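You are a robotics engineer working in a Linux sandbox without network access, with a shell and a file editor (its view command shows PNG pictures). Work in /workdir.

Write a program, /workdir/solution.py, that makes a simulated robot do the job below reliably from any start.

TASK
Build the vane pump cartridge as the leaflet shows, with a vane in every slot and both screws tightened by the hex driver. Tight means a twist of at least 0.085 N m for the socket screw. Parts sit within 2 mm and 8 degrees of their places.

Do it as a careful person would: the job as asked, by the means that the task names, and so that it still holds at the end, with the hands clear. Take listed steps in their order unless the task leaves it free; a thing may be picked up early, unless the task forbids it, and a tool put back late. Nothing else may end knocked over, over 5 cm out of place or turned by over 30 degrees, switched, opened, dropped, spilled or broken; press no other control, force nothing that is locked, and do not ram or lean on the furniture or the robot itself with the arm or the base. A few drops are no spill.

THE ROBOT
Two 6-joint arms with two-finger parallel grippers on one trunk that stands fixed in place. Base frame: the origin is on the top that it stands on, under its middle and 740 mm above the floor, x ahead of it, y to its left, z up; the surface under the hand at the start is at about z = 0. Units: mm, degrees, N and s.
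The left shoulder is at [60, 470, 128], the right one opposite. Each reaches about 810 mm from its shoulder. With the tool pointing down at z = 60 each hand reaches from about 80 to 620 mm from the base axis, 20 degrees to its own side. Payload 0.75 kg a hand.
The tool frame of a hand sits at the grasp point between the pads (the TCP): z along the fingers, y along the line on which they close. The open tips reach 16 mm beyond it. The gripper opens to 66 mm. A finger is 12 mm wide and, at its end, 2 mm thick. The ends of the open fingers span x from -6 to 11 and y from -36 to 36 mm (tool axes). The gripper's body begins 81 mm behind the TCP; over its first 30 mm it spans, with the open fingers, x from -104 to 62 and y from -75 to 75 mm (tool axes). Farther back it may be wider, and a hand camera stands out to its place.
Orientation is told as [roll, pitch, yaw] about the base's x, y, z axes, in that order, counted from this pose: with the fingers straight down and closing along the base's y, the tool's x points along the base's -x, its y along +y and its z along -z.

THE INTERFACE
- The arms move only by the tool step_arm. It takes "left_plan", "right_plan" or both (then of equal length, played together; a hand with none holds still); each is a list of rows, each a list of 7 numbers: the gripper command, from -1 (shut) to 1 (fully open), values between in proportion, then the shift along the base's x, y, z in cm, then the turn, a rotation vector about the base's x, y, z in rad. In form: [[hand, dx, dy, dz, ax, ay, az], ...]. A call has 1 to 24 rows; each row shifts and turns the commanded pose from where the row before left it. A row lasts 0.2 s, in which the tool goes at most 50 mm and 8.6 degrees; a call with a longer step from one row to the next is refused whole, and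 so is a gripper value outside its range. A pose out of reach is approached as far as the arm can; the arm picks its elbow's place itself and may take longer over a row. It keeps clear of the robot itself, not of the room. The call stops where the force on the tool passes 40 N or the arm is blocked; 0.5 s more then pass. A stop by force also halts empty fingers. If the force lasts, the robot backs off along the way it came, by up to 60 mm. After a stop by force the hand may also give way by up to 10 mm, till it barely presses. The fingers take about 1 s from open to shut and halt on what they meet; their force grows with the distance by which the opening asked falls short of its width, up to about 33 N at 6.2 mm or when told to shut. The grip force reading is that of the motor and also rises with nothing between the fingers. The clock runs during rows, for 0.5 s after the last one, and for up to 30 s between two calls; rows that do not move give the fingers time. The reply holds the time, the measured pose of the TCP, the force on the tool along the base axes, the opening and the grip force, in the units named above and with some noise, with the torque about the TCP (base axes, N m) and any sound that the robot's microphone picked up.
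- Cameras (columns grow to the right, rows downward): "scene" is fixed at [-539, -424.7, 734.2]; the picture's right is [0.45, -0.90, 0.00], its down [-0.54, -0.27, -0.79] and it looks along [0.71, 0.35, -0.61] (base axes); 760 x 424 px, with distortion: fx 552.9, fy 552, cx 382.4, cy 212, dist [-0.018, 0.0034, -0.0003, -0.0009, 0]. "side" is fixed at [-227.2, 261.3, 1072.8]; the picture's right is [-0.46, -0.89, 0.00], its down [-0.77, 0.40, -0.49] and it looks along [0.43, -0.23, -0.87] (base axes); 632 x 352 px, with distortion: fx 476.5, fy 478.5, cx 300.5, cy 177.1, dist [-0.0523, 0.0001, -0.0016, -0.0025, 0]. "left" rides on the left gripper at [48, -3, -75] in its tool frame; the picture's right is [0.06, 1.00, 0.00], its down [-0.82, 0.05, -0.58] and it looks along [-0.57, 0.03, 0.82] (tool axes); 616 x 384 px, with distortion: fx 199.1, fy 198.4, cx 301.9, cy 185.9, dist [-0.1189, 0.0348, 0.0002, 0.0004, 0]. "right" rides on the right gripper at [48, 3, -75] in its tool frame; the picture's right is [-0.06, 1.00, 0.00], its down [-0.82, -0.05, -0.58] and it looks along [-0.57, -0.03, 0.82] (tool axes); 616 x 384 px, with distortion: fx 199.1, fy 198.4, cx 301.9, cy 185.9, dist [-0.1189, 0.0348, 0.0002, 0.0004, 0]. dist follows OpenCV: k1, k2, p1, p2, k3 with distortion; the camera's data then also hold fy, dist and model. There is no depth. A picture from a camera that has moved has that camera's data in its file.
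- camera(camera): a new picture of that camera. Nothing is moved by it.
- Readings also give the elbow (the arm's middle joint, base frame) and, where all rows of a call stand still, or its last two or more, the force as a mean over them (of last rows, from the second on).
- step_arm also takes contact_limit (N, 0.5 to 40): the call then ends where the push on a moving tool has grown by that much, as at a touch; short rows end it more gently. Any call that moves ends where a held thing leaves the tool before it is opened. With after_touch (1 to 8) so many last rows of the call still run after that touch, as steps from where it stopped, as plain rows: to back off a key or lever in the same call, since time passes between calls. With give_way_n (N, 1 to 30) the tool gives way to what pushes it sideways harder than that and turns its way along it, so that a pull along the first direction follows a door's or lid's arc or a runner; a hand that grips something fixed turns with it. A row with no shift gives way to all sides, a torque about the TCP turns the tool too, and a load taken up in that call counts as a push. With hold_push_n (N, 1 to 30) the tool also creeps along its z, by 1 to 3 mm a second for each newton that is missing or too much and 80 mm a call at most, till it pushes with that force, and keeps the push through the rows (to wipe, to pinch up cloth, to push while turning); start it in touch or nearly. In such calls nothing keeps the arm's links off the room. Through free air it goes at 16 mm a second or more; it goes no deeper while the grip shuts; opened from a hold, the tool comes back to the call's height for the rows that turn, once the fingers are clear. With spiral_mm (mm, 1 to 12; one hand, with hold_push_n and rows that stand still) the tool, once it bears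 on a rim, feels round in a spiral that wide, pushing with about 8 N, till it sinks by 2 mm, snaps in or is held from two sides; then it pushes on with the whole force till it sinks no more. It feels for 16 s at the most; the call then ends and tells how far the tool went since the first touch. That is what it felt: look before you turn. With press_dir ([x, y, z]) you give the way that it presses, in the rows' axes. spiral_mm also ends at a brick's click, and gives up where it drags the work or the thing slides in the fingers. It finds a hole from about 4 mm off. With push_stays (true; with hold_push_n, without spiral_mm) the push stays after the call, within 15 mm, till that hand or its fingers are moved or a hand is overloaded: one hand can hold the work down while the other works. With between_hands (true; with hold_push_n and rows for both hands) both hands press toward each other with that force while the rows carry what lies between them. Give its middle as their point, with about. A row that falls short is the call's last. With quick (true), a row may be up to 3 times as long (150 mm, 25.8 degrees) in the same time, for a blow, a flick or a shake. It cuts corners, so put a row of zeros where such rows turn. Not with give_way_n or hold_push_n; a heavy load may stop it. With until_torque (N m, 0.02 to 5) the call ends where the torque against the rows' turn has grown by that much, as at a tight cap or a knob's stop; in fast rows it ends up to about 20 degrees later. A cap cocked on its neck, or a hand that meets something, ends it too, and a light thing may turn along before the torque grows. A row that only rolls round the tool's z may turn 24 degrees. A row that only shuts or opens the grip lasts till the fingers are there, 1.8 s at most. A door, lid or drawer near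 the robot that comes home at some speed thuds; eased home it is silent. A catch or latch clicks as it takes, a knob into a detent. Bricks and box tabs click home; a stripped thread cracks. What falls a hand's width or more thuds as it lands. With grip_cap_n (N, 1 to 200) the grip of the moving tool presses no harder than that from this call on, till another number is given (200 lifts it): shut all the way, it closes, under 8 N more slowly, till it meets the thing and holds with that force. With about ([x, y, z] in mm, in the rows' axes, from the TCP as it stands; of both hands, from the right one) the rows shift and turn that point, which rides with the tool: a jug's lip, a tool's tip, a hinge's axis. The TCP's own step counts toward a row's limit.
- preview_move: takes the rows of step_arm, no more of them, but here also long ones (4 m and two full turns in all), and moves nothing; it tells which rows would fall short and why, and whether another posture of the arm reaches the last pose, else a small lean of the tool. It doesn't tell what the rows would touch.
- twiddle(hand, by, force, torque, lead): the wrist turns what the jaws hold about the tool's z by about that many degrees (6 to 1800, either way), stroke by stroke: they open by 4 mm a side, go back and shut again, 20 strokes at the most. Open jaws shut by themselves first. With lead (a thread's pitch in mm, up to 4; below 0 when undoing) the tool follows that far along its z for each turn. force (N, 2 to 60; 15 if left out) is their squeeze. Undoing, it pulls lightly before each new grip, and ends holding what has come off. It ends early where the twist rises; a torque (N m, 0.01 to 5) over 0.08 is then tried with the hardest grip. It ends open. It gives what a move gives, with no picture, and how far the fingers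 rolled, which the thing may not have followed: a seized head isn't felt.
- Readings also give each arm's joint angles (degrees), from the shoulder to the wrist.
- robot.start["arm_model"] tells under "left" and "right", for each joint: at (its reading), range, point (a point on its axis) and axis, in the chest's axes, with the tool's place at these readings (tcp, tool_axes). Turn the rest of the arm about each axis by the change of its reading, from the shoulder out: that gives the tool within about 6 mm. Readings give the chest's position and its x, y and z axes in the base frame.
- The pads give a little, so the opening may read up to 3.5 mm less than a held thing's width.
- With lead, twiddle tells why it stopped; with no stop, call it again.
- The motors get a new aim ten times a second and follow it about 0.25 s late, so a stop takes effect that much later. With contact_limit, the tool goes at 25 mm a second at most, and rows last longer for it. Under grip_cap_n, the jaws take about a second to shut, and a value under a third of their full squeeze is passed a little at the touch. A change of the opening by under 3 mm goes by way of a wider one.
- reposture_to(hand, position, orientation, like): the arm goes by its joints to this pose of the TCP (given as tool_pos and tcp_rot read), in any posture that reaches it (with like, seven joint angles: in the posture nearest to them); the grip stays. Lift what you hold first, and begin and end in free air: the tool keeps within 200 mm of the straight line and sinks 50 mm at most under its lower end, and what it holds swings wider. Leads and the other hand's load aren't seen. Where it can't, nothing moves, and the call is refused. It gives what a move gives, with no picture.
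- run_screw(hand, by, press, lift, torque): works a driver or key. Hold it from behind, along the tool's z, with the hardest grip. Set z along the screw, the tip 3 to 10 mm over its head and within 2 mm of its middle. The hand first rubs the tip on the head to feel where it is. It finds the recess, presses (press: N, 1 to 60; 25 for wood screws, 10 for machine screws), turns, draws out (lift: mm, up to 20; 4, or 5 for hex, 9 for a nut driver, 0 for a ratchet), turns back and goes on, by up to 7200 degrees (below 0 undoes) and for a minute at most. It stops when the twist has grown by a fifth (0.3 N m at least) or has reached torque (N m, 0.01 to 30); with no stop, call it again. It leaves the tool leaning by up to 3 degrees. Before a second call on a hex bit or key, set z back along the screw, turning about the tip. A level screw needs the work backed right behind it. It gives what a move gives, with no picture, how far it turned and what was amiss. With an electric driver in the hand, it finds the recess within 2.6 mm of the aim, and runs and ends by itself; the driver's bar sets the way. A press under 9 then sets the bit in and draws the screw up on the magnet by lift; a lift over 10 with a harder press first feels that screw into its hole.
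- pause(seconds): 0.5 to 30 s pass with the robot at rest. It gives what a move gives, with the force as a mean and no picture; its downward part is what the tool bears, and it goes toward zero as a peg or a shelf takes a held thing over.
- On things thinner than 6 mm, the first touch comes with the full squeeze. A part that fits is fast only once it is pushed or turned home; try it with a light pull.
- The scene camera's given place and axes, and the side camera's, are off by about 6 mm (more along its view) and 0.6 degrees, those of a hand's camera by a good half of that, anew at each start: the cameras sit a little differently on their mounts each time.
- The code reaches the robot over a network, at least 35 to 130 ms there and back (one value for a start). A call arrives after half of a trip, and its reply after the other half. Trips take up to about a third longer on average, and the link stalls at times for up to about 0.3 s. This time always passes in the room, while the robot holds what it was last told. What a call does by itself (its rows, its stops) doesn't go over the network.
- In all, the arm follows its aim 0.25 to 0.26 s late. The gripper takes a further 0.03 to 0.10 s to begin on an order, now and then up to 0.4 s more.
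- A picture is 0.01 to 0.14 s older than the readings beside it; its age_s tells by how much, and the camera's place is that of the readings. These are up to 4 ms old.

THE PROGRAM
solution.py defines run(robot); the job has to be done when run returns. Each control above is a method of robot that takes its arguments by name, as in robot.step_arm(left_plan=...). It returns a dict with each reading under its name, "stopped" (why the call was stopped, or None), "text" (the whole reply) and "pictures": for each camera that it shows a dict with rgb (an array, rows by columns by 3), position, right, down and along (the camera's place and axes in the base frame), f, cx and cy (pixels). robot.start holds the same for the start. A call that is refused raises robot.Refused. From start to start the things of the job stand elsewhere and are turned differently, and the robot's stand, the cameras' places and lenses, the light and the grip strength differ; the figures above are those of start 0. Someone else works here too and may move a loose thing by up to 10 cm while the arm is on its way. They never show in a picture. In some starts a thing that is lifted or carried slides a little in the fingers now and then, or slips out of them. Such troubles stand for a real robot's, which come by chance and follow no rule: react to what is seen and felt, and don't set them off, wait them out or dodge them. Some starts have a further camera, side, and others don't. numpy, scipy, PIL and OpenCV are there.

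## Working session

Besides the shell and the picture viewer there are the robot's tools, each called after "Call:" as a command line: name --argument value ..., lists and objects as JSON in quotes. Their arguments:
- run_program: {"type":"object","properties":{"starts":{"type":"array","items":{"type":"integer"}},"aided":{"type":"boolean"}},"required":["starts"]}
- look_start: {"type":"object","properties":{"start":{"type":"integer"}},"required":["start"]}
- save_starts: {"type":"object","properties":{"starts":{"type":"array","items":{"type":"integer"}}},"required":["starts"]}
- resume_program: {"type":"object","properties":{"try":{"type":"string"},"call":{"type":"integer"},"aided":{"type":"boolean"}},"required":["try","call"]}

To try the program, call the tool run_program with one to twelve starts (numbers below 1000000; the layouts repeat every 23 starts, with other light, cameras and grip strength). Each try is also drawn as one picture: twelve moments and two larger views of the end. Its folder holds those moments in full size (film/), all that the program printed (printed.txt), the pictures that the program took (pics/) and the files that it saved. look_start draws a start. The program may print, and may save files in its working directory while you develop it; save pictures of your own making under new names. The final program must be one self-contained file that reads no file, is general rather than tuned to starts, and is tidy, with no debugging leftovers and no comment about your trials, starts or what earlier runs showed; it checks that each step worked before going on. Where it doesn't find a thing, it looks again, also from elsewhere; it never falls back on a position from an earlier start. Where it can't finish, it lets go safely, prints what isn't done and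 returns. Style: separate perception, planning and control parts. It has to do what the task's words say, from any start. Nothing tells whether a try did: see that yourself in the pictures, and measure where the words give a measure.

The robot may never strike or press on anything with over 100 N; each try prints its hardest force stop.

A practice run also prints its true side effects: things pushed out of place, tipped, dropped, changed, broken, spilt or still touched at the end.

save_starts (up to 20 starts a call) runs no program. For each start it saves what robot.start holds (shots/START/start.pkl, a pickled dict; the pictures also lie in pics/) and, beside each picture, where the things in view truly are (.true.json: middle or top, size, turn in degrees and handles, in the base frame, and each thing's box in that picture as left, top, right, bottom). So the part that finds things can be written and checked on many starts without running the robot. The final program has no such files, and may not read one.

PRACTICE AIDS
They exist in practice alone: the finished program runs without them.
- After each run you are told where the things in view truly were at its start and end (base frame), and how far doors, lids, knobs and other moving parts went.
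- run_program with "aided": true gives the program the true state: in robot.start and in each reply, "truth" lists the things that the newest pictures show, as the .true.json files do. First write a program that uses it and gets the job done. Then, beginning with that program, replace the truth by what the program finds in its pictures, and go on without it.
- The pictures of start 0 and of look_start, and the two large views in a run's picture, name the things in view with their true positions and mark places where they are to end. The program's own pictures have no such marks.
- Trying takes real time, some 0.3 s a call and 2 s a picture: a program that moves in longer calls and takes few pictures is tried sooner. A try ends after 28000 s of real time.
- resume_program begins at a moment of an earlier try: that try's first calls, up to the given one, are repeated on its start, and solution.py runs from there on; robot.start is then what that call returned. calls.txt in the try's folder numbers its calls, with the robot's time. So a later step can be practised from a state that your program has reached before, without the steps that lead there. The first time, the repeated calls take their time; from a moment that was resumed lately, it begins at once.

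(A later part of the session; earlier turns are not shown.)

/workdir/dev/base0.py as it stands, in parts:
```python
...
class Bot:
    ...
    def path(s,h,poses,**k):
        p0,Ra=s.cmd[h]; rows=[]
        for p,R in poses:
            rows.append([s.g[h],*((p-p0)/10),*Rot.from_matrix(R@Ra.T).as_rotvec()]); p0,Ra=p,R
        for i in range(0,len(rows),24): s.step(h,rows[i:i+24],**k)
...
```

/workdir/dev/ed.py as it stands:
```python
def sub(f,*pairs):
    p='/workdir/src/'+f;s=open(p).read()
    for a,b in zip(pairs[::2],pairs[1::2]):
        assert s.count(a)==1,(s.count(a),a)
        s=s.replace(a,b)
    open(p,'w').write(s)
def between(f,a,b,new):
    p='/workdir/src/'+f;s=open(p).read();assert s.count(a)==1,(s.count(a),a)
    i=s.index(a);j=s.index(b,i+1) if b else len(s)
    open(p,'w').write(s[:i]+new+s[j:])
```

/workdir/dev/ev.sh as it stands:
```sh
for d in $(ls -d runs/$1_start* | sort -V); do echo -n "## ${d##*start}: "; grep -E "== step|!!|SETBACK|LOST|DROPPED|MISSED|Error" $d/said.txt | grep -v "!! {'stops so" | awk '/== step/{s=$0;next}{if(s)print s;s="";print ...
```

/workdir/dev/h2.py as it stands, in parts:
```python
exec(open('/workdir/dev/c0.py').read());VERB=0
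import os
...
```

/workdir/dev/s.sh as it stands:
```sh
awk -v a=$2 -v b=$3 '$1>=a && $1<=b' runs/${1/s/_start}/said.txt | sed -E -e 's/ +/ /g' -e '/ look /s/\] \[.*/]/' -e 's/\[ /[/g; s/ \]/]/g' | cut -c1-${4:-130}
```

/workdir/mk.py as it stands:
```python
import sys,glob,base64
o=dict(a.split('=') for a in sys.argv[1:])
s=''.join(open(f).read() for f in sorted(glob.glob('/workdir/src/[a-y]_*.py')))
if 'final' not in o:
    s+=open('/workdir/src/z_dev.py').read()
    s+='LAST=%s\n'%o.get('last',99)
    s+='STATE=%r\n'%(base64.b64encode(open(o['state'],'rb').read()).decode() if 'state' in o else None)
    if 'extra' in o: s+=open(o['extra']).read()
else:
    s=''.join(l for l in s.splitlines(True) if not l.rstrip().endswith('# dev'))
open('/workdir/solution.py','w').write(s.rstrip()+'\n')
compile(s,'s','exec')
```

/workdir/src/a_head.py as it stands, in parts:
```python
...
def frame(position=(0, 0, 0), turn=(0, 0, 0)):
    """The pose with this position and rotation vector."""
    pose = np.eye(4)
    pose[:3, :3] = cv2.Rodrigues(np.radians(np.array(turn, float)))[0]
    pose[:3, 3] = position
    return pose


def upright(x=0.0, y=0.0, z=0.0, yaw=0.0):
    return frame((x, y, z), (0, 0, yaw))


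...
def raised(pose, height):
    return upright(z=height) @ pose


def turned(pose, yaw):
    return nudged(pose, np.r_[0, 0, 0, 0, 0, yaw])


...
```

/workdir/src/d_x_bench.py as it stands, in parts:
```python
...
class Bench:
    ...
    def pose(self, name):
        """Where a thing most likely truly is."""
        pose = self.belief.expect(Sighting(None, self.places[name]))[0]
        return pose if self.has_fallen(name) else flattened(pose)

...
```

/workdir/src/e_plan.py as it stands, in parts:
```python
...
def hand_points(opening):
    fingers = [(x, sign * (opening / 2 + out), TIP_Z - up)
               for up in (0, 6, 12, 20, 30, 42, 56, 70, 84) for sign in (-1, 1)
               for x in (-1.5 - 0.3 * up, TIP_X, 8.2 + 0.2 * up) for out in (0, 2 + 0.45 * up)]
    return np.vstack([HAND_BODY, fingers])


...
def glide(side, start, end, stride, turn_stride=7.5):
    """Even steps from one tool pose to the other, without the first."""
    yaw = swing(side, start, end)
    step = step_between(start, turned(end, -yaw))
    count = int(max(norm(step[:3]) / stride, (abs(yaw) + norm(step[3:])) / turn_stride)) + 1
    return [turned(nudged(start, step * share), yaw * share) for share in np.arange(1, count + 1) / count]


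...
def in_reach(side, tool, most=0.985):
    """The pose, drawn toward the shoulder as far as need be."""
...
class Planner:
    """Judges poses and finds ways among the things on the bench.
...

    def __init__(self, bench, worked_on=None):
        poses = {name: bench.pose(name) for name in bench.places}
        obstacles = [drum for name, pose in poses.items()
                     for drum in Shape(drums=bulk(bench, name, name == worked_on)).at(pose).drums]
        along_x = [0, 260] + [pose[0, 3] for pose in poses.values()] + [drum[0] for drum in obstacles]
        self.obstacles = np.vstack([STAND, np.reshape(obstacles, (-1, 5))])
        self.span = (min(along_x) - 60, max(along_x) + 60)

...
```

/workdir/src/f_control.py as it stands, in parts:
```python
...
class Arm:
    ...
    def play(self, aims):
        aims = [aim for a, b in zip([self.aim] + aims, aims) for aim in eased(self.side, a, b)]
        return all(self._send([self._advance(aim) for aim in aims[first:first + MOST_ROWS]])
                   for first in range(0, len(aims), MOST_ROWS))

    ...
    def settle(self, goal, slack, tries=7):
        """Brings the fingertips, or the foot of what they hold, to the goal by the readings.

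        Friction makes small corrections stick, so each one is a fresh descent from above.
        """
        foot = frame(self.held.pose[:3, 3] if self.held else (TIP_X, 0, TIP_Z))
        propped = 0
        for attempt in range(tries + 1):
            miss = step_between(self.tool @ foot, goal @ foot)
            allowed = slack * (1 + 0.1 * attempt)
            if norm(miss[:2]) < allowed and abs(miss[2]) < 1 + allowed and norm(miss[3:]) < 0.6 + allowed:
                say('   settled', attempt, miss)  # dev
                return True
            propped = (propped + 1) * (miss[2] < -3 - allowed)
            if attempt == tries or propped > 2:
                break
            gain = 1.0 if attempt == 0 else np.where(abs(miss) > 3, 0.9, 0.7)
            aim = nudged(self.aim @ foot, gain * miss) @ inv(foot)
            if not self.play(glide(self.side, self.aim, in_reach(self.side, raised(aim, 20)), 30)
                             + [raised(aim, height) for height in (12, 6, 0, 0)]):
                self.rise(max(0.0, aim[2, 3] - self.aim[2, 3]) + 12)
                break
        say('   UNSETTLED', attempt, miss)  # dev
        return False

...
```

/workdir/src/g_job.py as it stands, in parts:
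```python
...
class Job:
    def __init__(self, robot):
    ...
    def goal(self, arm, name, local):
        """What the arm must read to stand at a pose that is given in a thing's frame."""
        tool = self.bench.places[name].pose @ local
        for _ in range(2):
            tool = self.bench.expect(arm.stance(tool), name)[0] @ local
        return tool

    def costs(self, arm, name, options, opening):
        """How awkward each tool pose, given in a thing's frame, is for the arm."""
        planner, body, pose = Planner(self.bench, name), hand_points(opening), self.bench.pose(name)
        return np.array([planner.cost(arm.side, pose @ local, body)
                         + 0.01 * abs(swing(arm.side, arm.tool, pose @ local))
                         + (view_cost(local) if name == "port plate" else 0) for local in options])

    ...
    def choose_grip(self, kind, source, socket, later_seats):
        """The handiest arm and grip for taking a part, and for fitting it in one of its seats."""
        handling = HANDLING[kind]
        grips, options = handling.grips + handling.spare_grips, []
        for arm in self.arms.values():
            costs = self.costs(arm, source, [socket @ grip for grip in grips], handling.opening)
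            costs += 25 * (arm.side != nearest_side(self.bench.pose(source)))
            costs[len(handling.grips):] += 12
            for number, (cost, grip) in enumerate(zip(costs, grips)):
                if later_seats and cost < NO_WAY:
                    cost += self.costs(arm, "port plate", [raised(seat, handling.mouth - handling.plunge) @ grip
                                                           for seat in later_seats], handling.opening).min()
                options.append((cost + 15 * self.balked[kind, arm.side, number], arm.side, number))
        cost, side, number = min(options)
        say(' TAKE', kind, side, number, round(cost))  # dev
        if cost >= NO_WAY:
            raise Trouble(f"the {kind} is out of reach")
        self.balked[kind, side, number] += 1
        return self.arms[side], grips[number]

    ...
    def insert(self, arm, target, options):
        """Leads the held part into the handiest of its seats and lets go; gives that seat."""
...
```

View /workdir/v/a.png

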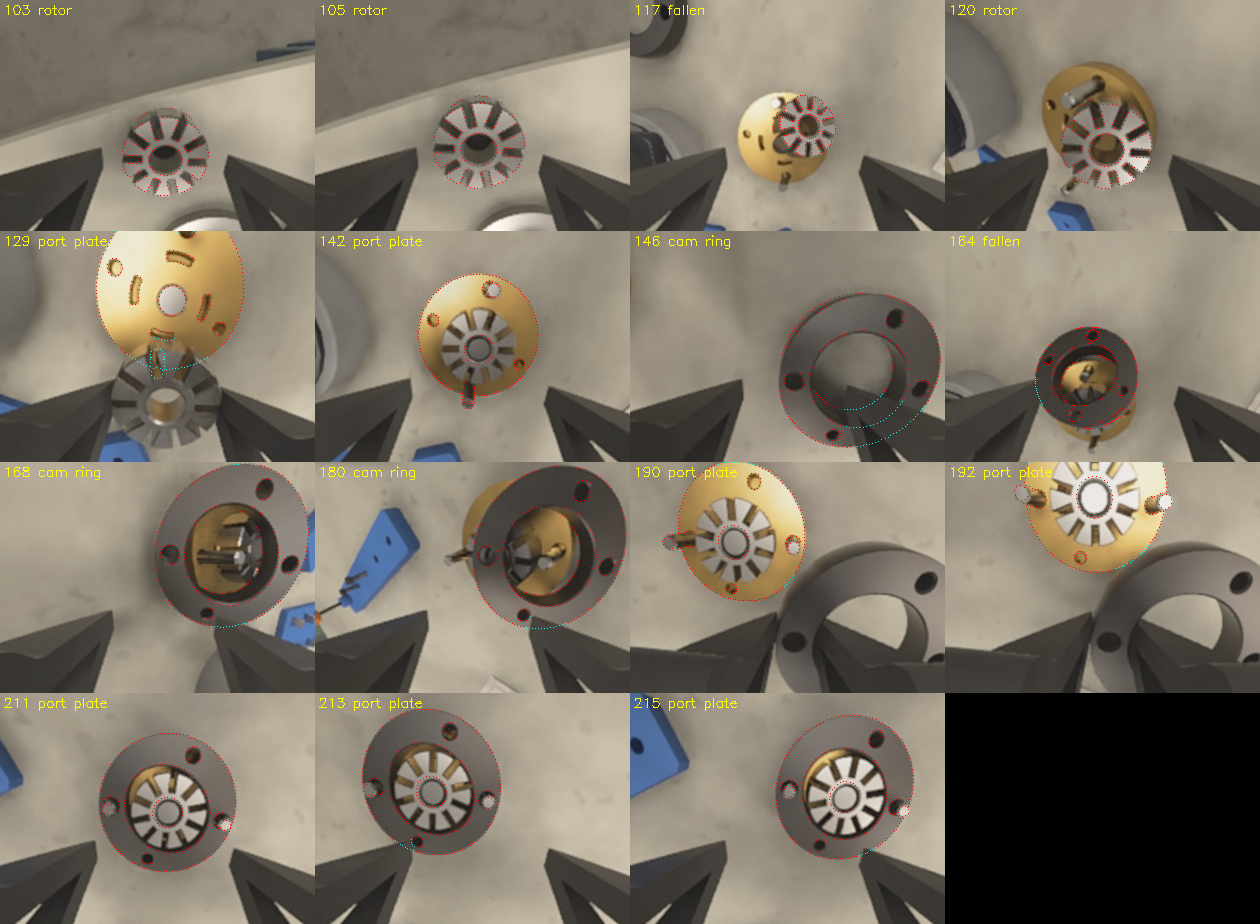

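```bash
cd /workdir; python3 - <<'E'
import sys;sys.path.insert(0,'/workdir/dev')
from ed import *
sub('f_control.py','''        propped = 0
''','''        leaning = not self.held and goal[2, 2] > -0.98
        up, propped = -goal[:3, 2] if leaning else np.array([0, 0, 1]), 0
''','''            if not self.play(glide(self.side, self.aim, in_reach(self.side, raised(aim, 20)), 30)
                             + [raised(aim, height) for height in (12, 6, 0, 0)]):
''','''            top, *descent = (frame(height * up) @ aim for height in (20, 12, 6, 0, 0))
            if not self.play(glide(self.side, self.aim, in_reach(self.side, top), 30) + descent):
''')
E
cat > dev/x11.py <<'E'
DROP.update({'top plate':[(45,20),(8,3)]})
_fp=Job.fit_part; MOVES={('top plate',0):(50,30,0),('screw',0):(-30,-50,50)}
def fit_part(s,k,n):
    if (k,n) in MOVES: x,y,w=MOVES.pop((k,n)); s.place_of_work=turned(upright(x,y)@s.place_of_work,w)
    _fp(s,k,n)
Job.fit_part=fit_part
E
python3 mk.py state=runs/027_start16/state17.bin last=19 extra=dev/x11.py
```

```text
(no output)
```

Call:
resume_program --try "027_start16" --call 410 --aided true

```text
start 16: the program ran to its end; ended at 893 s after 134 calls; force stops 0; side effects: none; picture: runs/030_start16/film.png
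truly, at the start (base frame, mm): port plate middle [128.0, 36.0, 16.0], turned -112.0 degrees; cam ring middle [3.0, 134.0, 10.0], turned 113.0 degrees; slotted rotor middle [-89.0, 301.0, 10.0], turned -72.0 degrees; top plate middle [8.0, 315.0, 12.0], turned 177.0 degrees; vane middle [6.0, -99.0, 14.0], turned -3.0 degrees; vane middle [5.0, -133.0, 14.0], turned -3.0 degrees; vane middle [3.0, -167.0, 14.0], turned -3.0 degrees; vane middle [1.0, -201.0, 14.0], turned -3.0 degrees; vane middle [0.0, -235.0, 14.0], turned -3.0 degrees; vane middle [48.0, -101.0, 14.0], turned -3.0 degrees; vane middle [47.0, -135.0, 14.0], turned -3.0 degrees; vane middle [45.0, -169.0, 14.0], turned -3.0 degrees; vane middle [43.0, -203.0, 14.0], turned -3.0 degrees; vane middle [42.0, -237.0, 14.0], turned -3.0 degrees; locating pin middle [135.0, -103.0, 24.0], turned -57.0 degrees; locating pin middle [156.0, -134.0, 24.0], turned -57.0 degrees
truly, at the end (base frame, mm): port plate middle [161.0, 12.0, 16.0], turned 107.0 degrees; cam ring middle [161.0, 12.0, 24.0], turned -74.0 degrees; slotted rotor middle [161.0, 12.0, 24.0], turned 144.0 degrees; top plate middle [161.0, 12.0, 46.0], turned 105.0 degrees; locating pin middle [191.0, -4.0, 24.0], turned -60.0 degrees; locating pin middle [131.0, 29.0, 24.0], turned 6.0 degrees; socket screw middle [184.0, 37.0, 34.0], turned -94.0 degrees; socket screw middle [197.0, -199.0, 25.0], turned -56.0 degrees; screw block middle [181.0, -175.0, 17.0], turned -55.0 degrees; vane block middle [27.0, -194.0, 5.0], turned -94.0 degrees; hex driver middle [229.0, -245.0, 71.0], turned -55.0 degrees; leaflet middle [430.0, 185.0, 133.0], turned -106.0 degrees
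done 544 893.0
real 361 cpu 22
```

```bash
cd /workdir; bash dev/s.sh 030s16 0 999 150 | grep -v -E " settled|spin|held " | head -90; python3 dev/show.py 030s16 box=150,0,450,220 sc=1.05 max=20
```

```text
 410 == step 17 fit top plate 1 of 1 t 669.3
 410 SLIDE port plate [50. 30. 0. 0. 0. -0.]
 410 TAKE pin left 1 3
 415 look port plate 226 281 [-0.72 -1.52 -0.77 0.24 -0.09 0.21]
 420 gripped 6.5 33.0 [0.2 -0.92 -0.29 -0.11 0.1 -0.18]
 426 look port plate 208 236 [-30.89 -3.75 -1.42 0.86 -0.36 -32.69]
 426 SETBACK the port plate has been moved
 426 SLIDE port plate [30.68 3.71 0. 0. 0. 0.]
 426 TAKE pin left 2 2
 429 look port plate 232 268 [0.1 -0.05 -0.48 -0.13 -0.05 -0.11]
 432 gripped 6.5 32.7 [-0.22 0.18 -0.09 -0.13 -0.12 -0.08]
 438 look port plate 224 248 [-16.05 -0.28 -0.87 0.22 -0.07 -12.83]
 438 SETBACK the port plate has been moved
 438 TAKE top plate left 21 18
 442 look top plate 191 247 [0.59 -1.71 1.66 0.32 0.48 -0.67]
 445 gripped 35.4 33.5 [0.23 0.59 -0.92 -0.1 0.09 -0.08]
 446 INSERT top plate 1
 449 DROPPED ('top plate', array([[0.99, -0.1 , -0.06, 209.32],
 452 find top plate 0.58 (191, 281, array([194.67, 80.03, 31.38]), array([0.29, 0.44]), -166)
 452 TAKE top plate left 7 121
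 455 look top plate 206 249 [-0.17 -0.82 0.05 0.17 0.34 -0.3]
 459 gripped 35.7 33.2 [-0.71 0.07 0.21 -0.07 0.05 -0.06]
 460 INSERT top plate 2
 463 DROPPED ('top plate', array([[0.99, -0.1 , -0.06, 172.54],
 466 find top plate 0.63 (204, 279, array([178.03, 61.99, 37.04]), array([-0.19, -0.1]), 6)
 466 TAKE top plate left 9 122
 469 look top plate 179 258 [0.02 0.22 0.79 0.66 -0.45 0.44]
 473 gripped 35.4 32.6 [0.57 0.24 -1.5 -0.06 -0.21 0.08]
 474 INSERT top plate 2
 477 look port plate 194 251 [0.57 -0.86 0.03 -0.1 0.07 0.96]
 479 look port plate 210 256 [1.18 0.67 -0.15 0.39 0.27 0.19]
 489 lowered 14.6 13.7 14.1 [0.0, -0.6, 2.6]
 495 look port plate 203 279 [-0.51 1.23 0.24 0.41 0.03 0.06]
 495 == step 18 fit screw 1 of 2 t 816.8
 495 SLIDE port plate [-15.02 -48.57 0. 0. 0. -85.49]
 495 TAKE top plate left 9 2
 498 look port plate 195 258 [0.21 0.46 0.11 0.2 -0.11 -0.15]
 501 gripped 35.4 33.1 [0.5 0.05 -1.71 0.25 0.19 -0.09]
 508 look port plate 212 279 [10.87 3.46 0.91 0.31 -0.23 3.36]
 510 look port plate 214 279 [0.14 -0.16 0.26 0.13 -0.07 0.14]
 510 TAKE screw right 10 3
 515 look screw block 130 136 [-1.17 -0.19 0.12 0.13 -0.05 0.56]
 520 gripped 8.3 32.7 [-0.34 -0.56 0.28 -0.1 0.09 -0.1]
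 521 INSERT screw 2
 524 look port plate 188 238 [-1.03 3.54 0.15 -0.28 0.69 0.66]
 539 lowered 32.1 33.6 34.9 [0.9, 4.1, 6.2]
 544 look port plate 193 279 [0.2 -0.5 0.37 -0.06 0.14 -0.58]
 544 == end t 893.0
```

```bash
cd /workdir; python3 - <<'E'
import sys;sys.path.insert(0,'/workdir/dev')
from ed import *
sub('e_plan.py','def __init__(self, bench, worked_on=None):','def __init__(self, bench, *worked_on):','name == worked_on','name in worked_on')
sub('g_job.py','def costs(self, arm, name, options, opening):','def costs(self, arm, name, options, opening, taken=None):',
'''        planner, body, pose = Planner(self.bench, name), hand_points(opening), self.bench.pose(name)
        return np''','''        planner, body, pose = Planner(self.bench, name, taken), hand_points(opening), self.bench.pose(name)
        return np''','''                    cost += self.costs(arm, "port plate", [raised(seat, handling.mouth - handling.plunge) @ grip
                                                           for seat in later_seats], handling.opening).min()
''','''                    ends = [raised(seat, handling.mouth - handling.plunge) @ grip for seat in later_seats]
                    cost += self.costs(arm, "port plate", ends, handling.opening, kind).min()
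''')
E
python3 mk.py
```

```text
(no output)
```

Call:
run_program --starts '[24,26,34,35,36,37,38,40,41,42,44,45]' --aided true

```text
start 24: the program ran to its end; ended at 743 s after 461 calls; force stops 0; side effects: none; picture: runs/031_start24/film.png
truly, at the start (base frame, mm): port plate middle [176.0, 24.0, 16.0], turned -167.0 degrees; cam ring middle [224.0, -116.0, 10.0], turned 35.0 degrees; slotted rotor middle [250.0, -302.0, 10.0], turned -20.0 degrees; top plate middle [-3.0, -184.0, 12.0], turned 131.0 degrees; vane middle [162.0, 167.0, 14.0], turned 150.0 degrees; vane middle [179.0, 197.0, 14.0], turned 150.0 degrees; vane middle [196.0, 226.0, 14.0], turned 150.0 degrees; vane middle [213.0, 256.0, 14.0], turned 150.0 degrees; vane middle [230.0, 285.0, 14.0], turned 150.0 degrees; vane middle [126.0, 188.0, 14.0], turned 150.0 degrees; vane middle [143.0, 218.0, 14.0], turned 150.0 degrees; vane middle [160.0, 247.0, 14.0], turned 150.0 degrees; vane middle [177.0, 277.0, 14.0], turned 150.0 degrees; vane middle [194.0, 306.0, 14.0], turned 150.0 degrees; locating pin middle [28.0, 150.0, 24.0], turned 93.0 degrees; locating pin middle [26.0, 188.0, 24.0], turned 93.0 degrees
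truly, at the end (base frame, mm): port plate middle [178.0, 22.0, 16.0], turned -167.0 degrees; cam ring middle [178.0, 22.0, 24.0], turned 14.0 degrees; slotted rotor middle [178.0, 22.0, 24.0], turned -31.0 degrees; top plate middle [66.0, -90.0, 12.0], turned 160.0 degrees; vane middle [174.0, 4.0, 24.0], turned 77.0 degrees; vane middle [186.0, 5.0, 24.0], turned 113.0 degrees; vane middle [197.0, 24.0, 24.0], turned -174.0 degrees; vane middle [183.0, 40.0, 24.0], turned -104.0 degrees; vane middle [162.0, 31.0, 24.0], turned 150.0 degrees; vane middle [158.0, 20.0, 24.0], turned 6.0 degrees; vane middle [164.0, 10.0, 24.0], turned -139.0 degrees; vane middle [196.0, 12.0, 24.0], turned 150.0 degrees; vane middle [193.0, 35.0, 24.0], turned -139.0 degrees; vane middle [171.0, 39.0, 24.0], turned 112.0 degrees; locating pin middle [161.0, -7.0, 24.0], turned -31.0 degrees; locating pin middle [196.0, 51.0, 24.0], turned -112.0 degrees
FAILED 17 fit top plate 1 of 1 461 Trouble('the fingers missed the top plate')
real 1095 cpu 64

start 26: the program ran to its end; ended at 1267 s after 846 calls; force stops 0; side effects: none; picture: runs/031_start26/film.png
truly, at the start (base frame, mm): port plate middle [153.0, 18.0, 16.0], turned -175.0 degrees; cam ring middle [210.0, -319.0, 10.0], turned -101.0 degrees; slotted rotor middle [126.0, -149.0, 10.0], turned 80.0 degrees; top plate middle [64.0, -310.0, 12.0], turned 56.0 degrees; vane middle [211.0, 203.0, 14.0], turned -168.0 degrees; vane middle [204.0, 236.0, 14.0], turned -168.0 degrees; vane middle [197.0, 269.0, 14.0], turned -168.0 degrees; vane middle [190.0, 303.0, 14.0], turned -168.0 degrees; vane middle [183.0, 336.0, 14.0], turned -168.0 degrees; vane middle [170.0, 194.0, 14.0], turned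 -168.0 degrees; vane middle [163.0, 227.0, 14.0], turned -168.0 degrees; vane middle [156.0, 261.0, 14.0], turned -168.0 degrees; vane middle [149.0, 294.0, 14.0], turned -168.0 degrees; vane middle [142.0, 327.0, 14.0], turned -168.0 degrees; locating pin middle [-22.0, 132.0, 24.0], turned 66.0 degrees; locating pin middle [-7.0, 166.0, 24.0], turned 66.0 degrees
truly, at the end (base frame, mm): port plate middle [154.0, 17.0, 16.0], turned -176.0 degrees; cam ring middle [154.0, 17.0, 24.0], turned -175.0 degrees; slotted rotor middle [154.0, 18.0, 24.0], turned 78.0 degrees; top plate middle [154.0, 18.0, 46.0], turned 5.0 degrees; vane middle [150.0, -1.0, 24.0], turned -102.0 degrees; vane middle [162.0, 0.0, 24.0], turned -66.0 degrees; vane middle [172.0, 7.0, 24.0], turned 150.0 degrees; vane middle [138.0, 27.0, 24.0], turned 150.0 degrees; vane middle [169.0, 31.0, 24.0], turned -138.0 degrees; vane middle [135.0, 16.0, 24.0], turned -174.0 degrees; vane middle [140.0, 5.0, 24.0], turned 43.0 degrees; vane middle [147.0, 34.0, 24.0], turned 113.0 degrees; vane middle [158.0, 35.0, 24.0], turned -102.0 degrees; vane middle [172.0, 19.0, 24.0], turned -174.0 degrees; locating pin middle [176.0, 43.0, 24.0], turned 105.0 degrees; locating pin middle [132.0, -9.0, 24.0], turned -31.0 degrees
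done 846 1267.0
real 2066 cpu 72

start 34: the program ran to its end; ended at 1574 s after 1048 calls; force stops 0; side effects: none; picture: runs/031_start34/film.png
truly, at the start (base frame, mm): port plate middle [231.0, -75.0, 16.0], turned 120.0 degrees; cam ring middle [49.0, -142.0, 10.0], turned -86.0 degrees; slotted rotor middle [310.0, -232.0, 10.0], turned -106.0 degrees; top plate middle [132.0, -279.0, 12.0], turned -62.0 degrees; vane middle [282.0, 142.0, 14.0], turned -167.0 degrees; vane middle [274.0, 175.0, 14.0], turned -167.0 degrees; vane middle [267.0, 209.0, 14.0], turned -167.0 degrees; vane middle [259.0, 242.0, 14.0], turned -167.0 degrees; vane middle [252.0, 275.0, 14.0], turned -167.0 degrees; vane middle [241.0, 133.0, 14.0], turned -167.0 degrees; vane middle [234.0, 166.0, 14.0], turned -167.0 degrees; vane middle [226.0, 199.0, 14.0], turned -167.0 degrees; vane middle [218.0, 232.0, 14.0], turned -167.0 degrees; vane middle [211.0, 265.0, 14.0], turned -167.0 degrees; locating pin middle [100.0, 87.0, 24.0], turned 124.0 degrees; locating pin middle [78.0, 119.0, 24.0], turned 124.0 degrees
truly, at the end (base frame, mm): port plate middle [206.0, -5.0, 16.0], turned 78.0 degrees; cam ring middle [206.0, -6.0, 24.0], turned -102.0 degrees; slotted rotor middle [205.0, -5.0, 24.0], turned -91.0 degrees; top plate middle [205.0, -5.0, 46.0], turned -102.0 degrees; vane middle [206.0, 14.0, 24.0], turned -91.0 degrees; vane middle [195.0, 10.0, 24.0], turned -55.0 degrees; vane middle [188.0, 1.0, 24.0], turned 160.0 degrees; vane middle [193.0, -21.0, 24.0], turned -129.0 degrees; vane middle [188.0, -10.0, 24.0], turned -164.0 degrees; vane middle [216.0, -21.0, 24.0], turned -56.0 degrees; vane middle [205.0, -26.0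, 24.0], turned -91.0 degrees; vane middle [223.0, -12.0, 24.0], turned 161.0 degrees; vane middle [223.0, 0.0, 24.0], turned -163.0 degrees; vane middle [216.0, 9.0, 24.0], turned -127.0 degrees; locating pin middle [187.0, 23.0, 24.0], turned -163.0 degrees; locating pin middle [224.0, -34.0, 24.0], turned 122.0 degrees
done 1048 1573.7
real 2523 cpu 78

start 35: the program ran to its end; ended at 1589 s after 1090 calls; force stops 0; side effects: none; picture: runs/031_start35/film.png
truly, at the start (base frame, mm): port plate middle [15.0, 136.0, 16.0], turned 75.0 degrees; cam ring middle [215.0, -227.0, 10.0], turned -101.0 degrees; slotted rotor middle [151.0, 66.0, 10.0], turned 110.0 degrees; top plate middle [144.0, -39.0, 12.0], turned -10.0 degrees; vane middle [279.0, 137.0, 14.0], turned 171.0 degrees; vane middle [284.0, 171.0, 14.0], turned 171.0 degrees; vane middle [290.0, 204.0, 14.0], turned 171.0 degrees; vane middle [295.0, 238.0, 14.0], turned 171.0 degrees; vane middle [300.0, 271.0, 14.0], turned 171.0 degrees; vane middle [238.0, 144.0, 14.0], turned 171.0 degrees; vane middle [243.0, 177.0, 14.0], turned 171.0 degrees; vane middle [248.0, 211.0, 14.0], turned 171.0 degrees; vane middle [259.0, 278.0, 14.0], turned 171.0 degrees; locating pin middle [143.0, 148.0, 24.0], turned 92.0 degrees; locating pin middle [142.0, 186.0, 24.0], turned 92.0 degrees; socket screw middle [141.0, 224.0, 25.0], turned 92.0 degrees
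truly, at the end (base frame, mm): port plate middle [235.0, 35.0, 16.0], turned 83.0 degrees; cam ring middle [236.0, 35.0, 24.0], turned -97.0 degrees; slotted rotor middle [235.0, 35.0, 24.0], turned 79.0 degrees; top plate middle [236.0, 35.0, 46.0], turned -98.0 degrees; locating pin middle [215.0, 62.0, 24.0], turned 143.0 degrees; locating pin middle [256.0, 8.0, 24.0], turned 2.0 degrees; socket screw middle [204.0, 22.0, 29.0], turned -37.0 degrees; socket screw middle [267.0, 48.0, 29.0], turned 1.0 degrees; hex driver middle [138.0, 321.0, 71.0], turned 92.0 degrees; screw block middle [140.0, 236.0, 17.0], turned 91.0 degrees; vane block middle [252.0, 212.0, 5.0], turned 82.0 degrees
done 1090 1588.9
real 2481 cpu 80

start 36: the program ran to its end; ended at 1566 s after 1052 calls; force stops 0; side effects: none; picture: runs/031_start36/film.png
truly, at the start (base frame, mm): port plate middle [174.0, -95.0, 16.0], turned -46.0 degrees; cam ring middle [105.0, 98.0, 10.0], turned -90.0 degrees; slotted rotor middle [259.0, 214.0, 10.0], turned -108.0 degrees; top plate middle [265.0, 103.0, 12.0], turned -2.0 degrees; vane middle [25.0, -125.0, 14.0], turned -5.0 degrees; vane middle [22.0, -159.0, 14.0], turned -5.0 degrees; vane middle [19.0, -193.0, 14.0], turned -5.0 degrees; vane middle [16.0, -227.0, 14.0], turned -5.0 degrees; vane middle [13.0, -261.0, 14.0], turned -5.0 degrees; vane middle [67.0, -129.0, 14.0], turned -5.0 degrees; vane middle [64.0, -163.0, 14.0], turned -5.0 degrees; vane middle [61.0, -197.0, 14.0], turned -5.0 degrees; vane middle [58.0, -231.0, 14.0], turned -5.0 degrees; vane middle [55.0, -265.0, 14.0], turned -5.0 degrees; locating pin middle [149.0, -251.0, 24.0], turned -70.0 degrees; locating pin middle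 [162.0, -287.0, 24.0], turned -70.0 degrees
truly, at the end (base frame, mm): port plate middle [172.0, -57.0, 16.0], turned -136.0 degrees; cam ring middle [172.0, -58.0, 24.0], turned -136.0 degrees; slotted rotor middle [172.0, -57.0, 24.0], turned -100.0 degrees; top plate middle [172.0, -58.0, 46.0], turned -136.0 degrees; vane middle [186.0, -45.0, 24.0], turned 42.0 degrees; vane middle [154.0, -60.0, 24.0], turned 8.0 degrees; vane middle [176.0, -39.0, 24.0], turned 80.0 degrees; vane middle [169.0, -75.0, 24.0], turned 80.0 degrees; vane middle [181.0, -74.0, 24.0], turned -64.0 degrees; vane middle [189.0, -67.0, 24.0], turned -29.0 degrees; vane middle [191.0, -55.0, 24.0], turned 8.0 degrees; locating pin middle [173.0, -23.0, 24.0], turned 25.0 degrees; locating pin middle [172.0, -91.0, 24.0], turned 124.0 degrees; socket screw middle [140.0, -48.0, 29.0], turned -3.0 degrees; socket screw middle [205.0, -67.0, 29.0], turned -170.0 degrees; hex driver middle [207.0, -412.0, 71.0], turned -70.0 degrees
done 1052 1565.6
real 2443 cpu 79

start 37: the program ran to its end; ended at 1869 s after 1246 calls; force stops 0; side effects: none; picture: runs/031_start37/film.png
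truly, at the start (base frame, mm): port plate middle [161.0, 99.0, 16.0], turned 1.0 degrees; cam ring middle [104.0, 216.0, 10.0], turned 9.0 degrees; slotted rotor middle [-19.0, 158.0, 10.0], turned 110.0 degrees; top plate middle [287.0, 322.0, 12.0], turned -118.0 degrees; vane middle [122.0, -185.0, 14.0], turned -27.0 degrees; vane middle [107.0, -215.0, 14.0], turned -27.0 degrees; vane middle [91.0, -246.0, 14.0], turned -27.0 degrees; locating pin middle [207.0, 0.0, 24.0], turned -64.0 degrees; locating pin middle [223.0, -34.0, 24.0], turned -64.0 degrees; socket screw middle [240.0, -68.0, 25.0], turned -64.0 degrees; socket screw middle [257.0, -102.0, 25.0], turned -64.0 degrees; lid middle [550.0, -450.0, 153.0], turned -85.0 degrees; penetrating oil can middle [550.0, -450.0, 81.0], turned -85.0 degrees; hex driver middle [281.0, -153.0, 71.0], turned -64.0 degrees; torch middle [770.0, 510.0, 22.0], turned 115.0 degrees; oil can middle [550.0, 870.0, 93.0], turned -95.0 degrees
truly, at the end (base frame, mm): port plate middle [124.0, 21.0, 16.0], turned 50.0 degrees; cam ring middle [124.0, 21.0, 24.0], turned 50.0 degrees; slotted rotor middle [123.0, 21.0, 24.0], turned 86.0 degrees; top plate middle [124.0, 21.0, 46.0], turned -128.0 degrees; locating pin middle [120.0, 55.0, 24.0], turned 31.0 degrees; locating pin middle [127.0, -13.0, 24.0], turned 137.0 degrees; lid middle [550.0, -450.0, 153.0], turned -85.0 degrees; hex driver middle [282.0, -152.0, 71.0], turned 56.0 degrees; penetrating oil can middle [550.0, -450.0, 81.0], turned -85.0 degrees; vane block middle [70.0, -239.0, 5.0], turned -114.0 degrees; screw block middle [243.0, -77.0, 17.0], turned -64.0 degrees
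done 1246 1868.7
real 2928 cpu 94

start 38: the program ran to its end; ended at 1673 s after 1126 calls; force stops 0; side effects: none; picture: runs/031_start38/film.png
truly, at the start (base frame, mm): port plate middle [228.0, 53.0, 16.0], turned -8.0 degrees; cam ring middle [63.0, 316.0, 10.0], turned 146.0 degrees; slotted rotor middle [118.0, -26.0, 10.0], turned 123.0 degrees; top plate middle [114.0, 187.0, 12.0], turned -175.0 degrees; vane middle [20.0, -118.0, 14.0], turned -5.0 degrees; vane middle [17.0, -151.0, 14.0], turned -5.0 degrees; vane middle [14.0, -185.0, 14.0], turned -5.0 degrees; vane middle [11.0, -219.0, 14.0], turned -5.0 degrees; vane middle [8.0, -253.0, 14.0], turned -5.0 degrees; vane middle [62.0, -121.0, 14.0], turned -5.0 degrees; vane middle [59.0, -155.0, 14.0], turned -5.0 degrees; vane middle [56.0, -189.0, 14.0], turned -5.0 degrees; vane middle [53.0, -223.0, 14.0], turned -5.0 degrees; vane middle [50.0, -257.0, 14.0], turned -5.0 degrees; locating pin middle [155.0, -273.0, 24.0], turned -73.0 degrees; locating pin middle [165.0, -309.0, 24.0], turned -73.0 degrees
truly, at the end (base frame, mm): port plate middle [234.0, 0.0, 16.0], turned 39.0 degrees; cam ring middle [235.0, 0.0, 24.0], turned 39.0 degrees; slotted rotor middle [234.0, -1.0, 24.0], turned 113.0 degrees; top plate middle [235.0, 0.0, 46.0], turned -142.0 degrees; vane middle [249.0, 12.0, 24.0], turned 41.0 degrees; vane middle [250.0, -10.0, 24.0], turned 149.0 degrees; vane middle [253.0, 1.0, 24.0], turned 4.0 degrees; vane middle [219.0, 9.0, 24.0], turned -31.0 degrees; vane middle [227.0, 17.0, 24.0], turned 113.0 degrees; vane middle [239.0, 18.0, 24.0], turned 77.0 degrees; vane middle [215.0, -2.0, 24.0], turned 5.0 degrees; vane middle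 [219.0, -13.0, 24.0], turned 40.0 degrees; vane middle [230.0, -18.0, 24.0], turned -103.0 degrees; vane middle [241.0, -17.0, 24.0], turned -67.0 degrees; locating pin middle [238.0, 33.0, 24.0], turned -21.0 degrees; locating pin middle [231.0, -34.0, 24.0], turned 120.0 degrees
done 1126 1672.7
real 2665 cpu 83

start 40: the program ran to its end; ended at 2023 s after 1412 calls; force stops 0; side effects: wv driver is still touched; picture: runs/031_start40/film.png
truly, at the start (base frame, mm): port plate middle [196.0, -6.0, 16.0], turned -15.0 degrees; cam ring middle [-4.0, 121.0, 10.0], turned 86.0 degrees; slotted rotor middle [66.0, 276.0, 10.0], turned -112.0 degrees; top plate middle [245.0, 208.0, 12.0], turned -38.0 degrees; vane middle [39.0, -118.0, 14.0], turned -19.0 degrees; vane middle [27.0, -150.0, 14.0], turned -19.0 degrees; vane middle [16.0, -182.0, 14.0], turned -19.0 degrees; vane middle [5.0, -214.0, 14.0], turned -19.0 degrees; vane middle [-7.0, -246.0, 14.0], turned -19.0 degrees; vane middle [78.0, -132.0, 14.0], turned -19.0 degrees; vane middle [67.0, -164.0, 14.0], turned -19.0 degrees; vane middle [56.0, -196.0, 14.0], turned -19.0 degrees; vane middle [44.0, -228.0, 14.0], turned -19.0 degrees; vane middle [33.0, -260.0, 14.0], turned -19.0 degrees; locating pin middle [204.0, -162.0, 24.0], turned -64.0 degrees; locating pin middle [220.0, -196.0, 24.0], turned -64.0 degrees
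truly, at the end (base frame, mm): port plate middle [201.0, -7.0, 16.0], turned 42.0 degrees; cam ring middle [201.0, -7.0, 24.0], turned 42.0 degrees; slotted rotor middle [201.0, -8.0, 24.0], turned -101.0 degrees; top plate middle [201.0, -7.0, 46.0], turned -138.0 degrees; locating pin middle [203.0, 27.0, 24.0], turned -95.0 degrees; locating pin middle [199.0, -41.0, 24.0], turned 161.0 degrees; socket screw middle [168.0, 3.0, 29.0], turned -6.0 degrees; socket screw middle [233.0, -18.0, 34.0], turned -162.0 degrees; hex driver middle [232.0, -27.0, 131.0], turned 21.0 degrees; leaflet middle [430.0, 116.0, 133.0], turned -91.0 degrees; screw block middle [241.0, -239.0, 17.0], turned -64.0 degrees; vane block middle [35.0, -197.0, 5.0], turned -109.0 degrees
FAILED 21 tighten screw 2 1412 Trouble('a screw does not get tight')
real 2892 cpu 98

start 41: the program ran to its end; ended at 1431 s after 976 calls; force stops 0; side effects: none; picture: runs/031_start41/film.png
truly, at the start (base frame, mm): port plate middle [174.0, -6.0, 16.0], turned 18.0 degrees; cam ring middle [180.0, -177.0, 10.0], turned 118.0 degrees; slotted rotor middle [222.0, -354.0, 10.0], turned -95.0 degrees; top plate middle [-44.0, -315.0, 12.0], turned 141.0 degrees; vane middle [241.0, 130.0, 14.0], turned 161.0 degrees; vane middle [252.0, 162.0, 14.0], turned 161.0 degrees; vane middle [264.0, 194.0, 14.0], turned 161.0 degrees; vane middle [275.0, 226.0, 14.0], turned 161.0 degrees; vane middle [286.0, 259.0, 14.0], turned 161.0 degrees; vane middle [202.0, 144.0, 14.0], turned 161.0 degrees; vane middle [213.0, 176.0, 14.0], turned 161.0 degrees; vane middle [224.0, 208.0, 14.0], turned 161.0 degrees; vane middle [235.0, 240.0, 14.0], turned 161.0 degrees; vane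 middle [246.0, 272.0, 14.0], turned 161.0 degrees; locating pin middle [29.0, 94.0, 24.0], turned 94.0 degrees; locating pin middle [27.0, 132.0, 24.0], turned 94.0 degrees
truly, at the end (base frame, mm): port plate middle [180.0, -9.0, 16.0], turned 78.0 degrees; cam ring middle [179.0, -9.0, 24.0], turned 78.0 degrees; slotted rotor middle [180.0, -9.0, 24.0], turned -101.0 degrees; top plate middle [180.0, -9.0, 46.0], turned 78.0 degrees; vane middle [176.0, -29.0, 24.0], turned -101.0 degrees; vane middle [188.0, -26.0, 24.0], turned -65.0 degrees; vane middle [163.0, 0.0, 24.0], turned 152.0 degrees; vane middle [171.0, 9.0, 24.0], turned -65.0 degrees; vane middle [184.0, 11.0, 24.0], turned -101.0 degrees; vane middle [161.0, -11.0, 24.0], turned -173.0 degrees; vane middle [166.0, -21.0, 24.0], turned -135.0 degrees; vane middle [195.0, -18.0, 24.0], turned 151.0 degrees; vane middle [198.0, -7.0, 24.0], turned -173.0 degrees; vane middle [194.0, 4.0, 24.0], turned -137.0 degrees; locating pin middle [161.0, 20.0, 24.0], turned 133.0 degrees; locating pin middle [198.0, -37.0, 24.0], turned -1.0 degrees
done 976 1431.5
real 2443 cpu 85

start 42: the program ran to its end; ended at 1375 s after 925 calls; force stops 0; side effects: none; picture: runs/031_start42/film.png
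truly, at the start (base frame, mm): port plate middle [217.0, 78.0, 16.0], turned -50.0 degrees; cam ring middle [28.0, 160.0, 10.0], turned -62.0 degrees; slotted rotor middle [76.0, 312.0, 10.0], turned 35.0 degrees; top plate middle [239.0, 241.0, 12.0], turned -7.0 degrees; vane middle [29.0, -160.0, 14.0], turned 28.0 degrees; vane middle [45.0, -190.0, 14.0], turned 28.0 degrees; vane middle [61.0, -220.0, 14.0], turned 28.0 degrees; vane middle [77.0, -250.0, 14.0], turned 28.0 degrees; locating pin middle [221.0, -63.0, 24.0], turned -70.0 degrees; locating pin middle [234.0, -99.0, 24.0], turned -70.0 degrees; socket screw middle [247.0, -134.0, 25.0], turned -70.0 degrees; socket screw middle [260.0, -170.0, 25.0], turned -70.0 degrees; lid middle [550.0, -450.0, 153.0], turned -85.0 degrees; hex driver middle [280.0, -223.0, 71.0], turned -70.0 degrees; penetrating oil can middle [550.0, -450.0, 81.0], turned -85.0 degrees; screw block middle [250.0, -143.0, 17.0], turned -70.0 degrees
truly, at the end (base frame, mm): port plate middle [175.0, 23.0, 16.0], turned -134.0 degrees; cam ring middle [175.0, 23.0, 24.0], turned -134.0 degrees; slotted rotor middle [175.0, 23.0, 24.0], turned 10.0 degrees; top plate middle [175.0, 23.0, 46.0], turned 46.0 degrees; vane middle [178.0, 41.0, 24.0], turned 82.0 degrees; vane middle [166.0, 39.0, 24.0], turned 118.0 degrees; vane middle [158.0, 31.0, 24.0], turned 154.0 degrees; vane middle [172.0, 4.0, 24.0], turned -98.0 degrees; locating pin middle [175.0, 57.0, 24.0], turned -17.0 degrees; locating pin middle [176.0, -11.0, 24.0], turned 124.0 degrees; socket screw middle [142.0, 31.0, 29.0], turned -14.0 degrees; socket screw middle [208.0, 15.0, 29.0], turned -30.0 degrees; hex driver middle [279.0, -225.0, 71.0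], turned -10.0 degrees; lid middle [550.0, -450.0, 153.0], turned -85.0 degrees; penetrating oil can middle [550.0, -450.0, 81.0], turned -85.0 degrees; screw block middle [249.0, -145.0, 17.0], turned -70.0 degrees
done 925 1375.4
real 2265 cpu 81

start 44: the program ran to its end; ended at 1430 s after 974 calls; force stops 0; side effects: none; picture: runs/031_start44/film.png
truly, at the start (base frame, mm): port plate middle [130.0, -80.0, 16.0], turned -82.0 degrees; cam ring middle [118.0, 64.0, 10.0], turned -78.0 degrees; slotted rotor middle [69.0, 167.0, 10.0], turned -122.0 degrees; top plate middle [288.0, 297.0, 12.0], turned -20.0 degrees; vane middle [0.0, -208.0, 14.0], turned 25.0 degrees; vane middle [14.0, -239.0, 14.0], turned 25.0 degrees; vane middle [29.0, -270.0, 14.0], turned 25.0 degrees; vane middle [58.0, -331.0, 14.0], turned 25.0 degrees; vane middle [37.0, -190.0, 14.0], turned 25.0 degrees; vane middle [52.0, -221.0, 14.0], turned 25.0 degrees; vane middle [67.0, -252.0, 14.0], turned 25.0 degrees; vane middle [81.0, -282.0, 14.0], turned 25.0 degrees; locating pin middle [220.0, -194.0, 24.0], turned -67.0 degrees; locating pin middle [235.0, -229.0, 24.0], turned -67.0 degrees; socket screw middle [249.0, -264.0, 25.0], turned -67.0 degrees; socket screw middle [264.0, -299.0, 25.0], turned -67.0 degrees
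truly, at the end (base frame, mm): port plate middle [125.0, -58.0, 16.0], turned -132.0 degrees; cam ring middle [126.0, -58.0, 24.0], turned 49.0 degrees; slotted rotor middle [125.0, -58.0, 24.0], turned -62.0 degrees; top plate middle [126.0, -58.0, 46.0], turned -131.0 degrees; locating pin middle [128.0, -92.0, 24.0], turned 167.0 degrees; locating pin middle [123.0, -24.0, 24.0], turned 25.0 degrees; socket screw middle [158.0, -64.0, 29.0], turned -176.0 degrees; socket screw middle [92.0, -51.0, 29.0], turned -114.0 degrees; hex driver middle [284.0, -354.0, 71.0], turned -157.0 degrees; screw block middle [253.0, -273.0, 17.0], turned -67.0 degrees; vane block middle [47.0, -260.0, 5.0], turned -70.0 degrees; lid middle [550.0, -500.0, 153.0], turned -85.0 degrees; leaflet middle [454.0, -50.0, 133.0], turned -83.0 degrees; penetrating oil can middle [550.0, -500.0, 81.0], turned -85.0 degrees
done 974 1429.5
real 2398 cpu 83

start 45: the program ran to its end; ended at 1392 s after 936 calls; force stops 0; side effects: none; picture: runs/031_start45/film.png
truly, at the start (base frame, mm): port plate middle [147.0, -79.0, 16.0], turned -6.0 degrees; cam ring middle [215.0, -390.0, 10.0], turned -68.0 degrees; slotted rotor middle [-33.0, -112.0, 10.0], turned 91.0 degrees; top plate middle [176.0, -210.0, 12.0], turned -100.0 degrees; vane middle [219.0, 87.0, 14.0], turned 147.0 degrees; vane middle [237.0, 115.0, 14.0], turned 147.0 degrees; vane middle [256.0, 143.0, 14.0], turned 147.0 degrees; vane middle [275.0, 172.0, 14.0], turned 147.0 degrees; vane middle [293.0, 200.0, 14.0], turned 147.0 degrees; vane middle [183.0, 110.0, 14.0], turned 147.0 degrees; vane middle [202.0, 138.0, 14.0], turned 147.0 degrees; vane middle [221.0, 167.0, 14.0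], turned 147.0 degrees; vane middle [239.0, 195.0, 14.0], turned 147.0 degrees; vane middle [258.0, 223.0, 14.0], turned 147.0 degrees; locating pin middle [12.0, 113.0, 24.0], turned 68.0 degrees; locating pin middle [27.0, 148.0, 24.0], turned 68.0 degrees
truly, at the end (base frame, mm): port plate middle [127.0, -19.0, 16.0], turned -112.0 degrees; cam ring middle [127.0, -19.0, 24.0], turned -112.0 degrees; slotted rotor middle [127.0, -19.0, 24.0], turned 173.0 degrees; top plate middle [127.0, -19.0, 46.0], turned -112.0 degrees; vane middle [135.0, -2.0, 24.0], turned -114.0 degrees; vane middle [113.0, -7.0, 24.0], turned 138.0 degrees; vane middle [146.0, -21.0, 24.0], turned 174.0 degrees; vane middle [130.0, -37.0, 24.0], turned -78.0 degrees; vane middle [119.0, -36.0, 24.0], turned -115.0 degrees; vane middle [143.0, -10.0, 24.0], turned -151.0 degrees; vane middle [123.0, -1.0, 24.0], turned 101.0 degrees; vane middle [109.0, -17.0, 24.0], turned 173.0 degrees; vane middle [110.0, -28.0, 24.0], turned 30.0 degrees; vane middle [141.0, -32.0, 24.0], turned 137.0 degrees; locating pin middle [141.0, -50.0, 24.0], turned 71.0 degrees; locating pin middle [114.0, 12.0, 24.0], turned 107.0 degrees
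done 936 1392.0
real 2319 cpu 80
```

```bash
cd /workdir; bash dev/ev.sh 031 | cut -c1-420; n=$(grep "step 17" runs/031_start24/said.txt | awk '{print $1}'); bash dev/s.sh 031s24 $n 440 190 | grep -v " settled"
```

```text
## 24:  [17 top plate ] 388 left 388 DROPPED ('top plate' 403 SETBACK the fingers missed the top plate 414 SETBACK the fingers missed the top plate 423 SETBACK the fingers missed the top plate 435 SETBACK the fingers missed the top plate 443 SETBACK the fingers missed the top plate 453 SETBACK the fingers missed the top plate 461 SETBACK the fingers missed the top plate
## 26: 
## 34:  [15 vane ] 390 MISSED vane True 401 MISSED vane True 414 MISSED vane True
## 35:  [5 rotor ] 98 SETBACK the rotor has been moved
## 36:  [5 rotor ] 109 LOST rotor [17 top plate ] 463 left 463 DROPPED ('top plate'
## 37:  [3 pin ] 79 LOST port plate 89 LOST port plate 100 LOST port plate 126 MISSED pin False [14 vane ] 469 MISSED vane True
## 38:  [9 vane ] 278 MISSED vane True [12 vane ] 378 MISSED vane True 392 MISSED vane True
## 40:  [12 vane ] 302 MISSED vane True [15 vane ] 380 MISSED vane True
## 41:  [3 pin ] 58 OOR 60 OOR 63 SETBACK the fingers missed the pin 74 SETBACK the port plate has been moved [7 vane ] 174 SETBACK the port plate has been moved [16 vane ] 385 MISSED vane True [17 top plate ] 414 SETBACK the port plate has been moved [18 screw ] 445 SETBACK the port plate has been moved
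## 42: 
## 44:  [17 top plate ] 453 MISSED top plate True [22 put the driver back t ] 950 MISSED hex driver True
## 45:  [14 vane ] 342 MISSED vane True
 377 look port plate 253 322 [-0.27 0.02 -0.05 -0.03 0.13 -0.14]
 377 spin -9.0 83 160
 377 == step 17 fit top plate 1 of 1 t 590.4
 377 TAKE top plate right 8 3
 382 look top plate 200 249 [-0.86 2.57 0.19 -0.14 0.11 -0.54]
 386 gripped 35.6 32.9 [0.42 0.12 -0.25 0.03 -0.02 -0.09]
 387 INSERT top plate 2
 388 !! {'stopped': 'stopped in row 14 (right hand): the held thing left the tool; the commanded pose is now the measured one'}
 388 DROPPED ('top plate', array([[-1. , 0.05, -0.03, 148.61],
 391 find top plate 0.61 (181, 250, array([186.1 , 22.18, 19.58]), array([-0.07, 0.03]), -167)
 391 TAKE top plate left 6 8
 397 look top plate 173 252 [0.25 -2.14 0.32 -0.02 0.64 0.72]
 401 gripped 0.0 25.5 [-0.48 0.24 -1.51 -0.12 0.21 0.03]
 403 SETBACK the fingers missed the top plate
 403 TAKE top plate left 7 9
 406 look top plate 168 257 [-0.2 0.54 -0.31 1.12 -0.21 -0.23]
 412 gripped 0.0 24.9 [0.5 -1.04 -1.52 -0.22 0.15 -0.03]
 414 SETBACK the fingers missed the top plate
 414 TAKE top plate left 8 9
 417 look top plate 170 254 [0.98 -1.6 0.25 -1.38 0.07 0.01]
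 421 gripped 0.0 25.6 [0.29 0.03 -1.11 0.25 0.13 -0.03]
 423 SETBACK the fingers missed the top plate
 423 TAKE top plate left 2 10
 427 look top plate 170 254 [-0.42 0.15 0.11 0.17 0.33 0.52]
 433 gripped 0.0 24.3 [1.17 1.44 -1.77 0.18 -0.07 0.07]
 435 SETBACK the fingers missed the top plate
 435 TAKE top plate left 3 7
 437 look top plate 178 257 [0.97 -0.71 -0.26 -0.57 0.24 -0.21]
```

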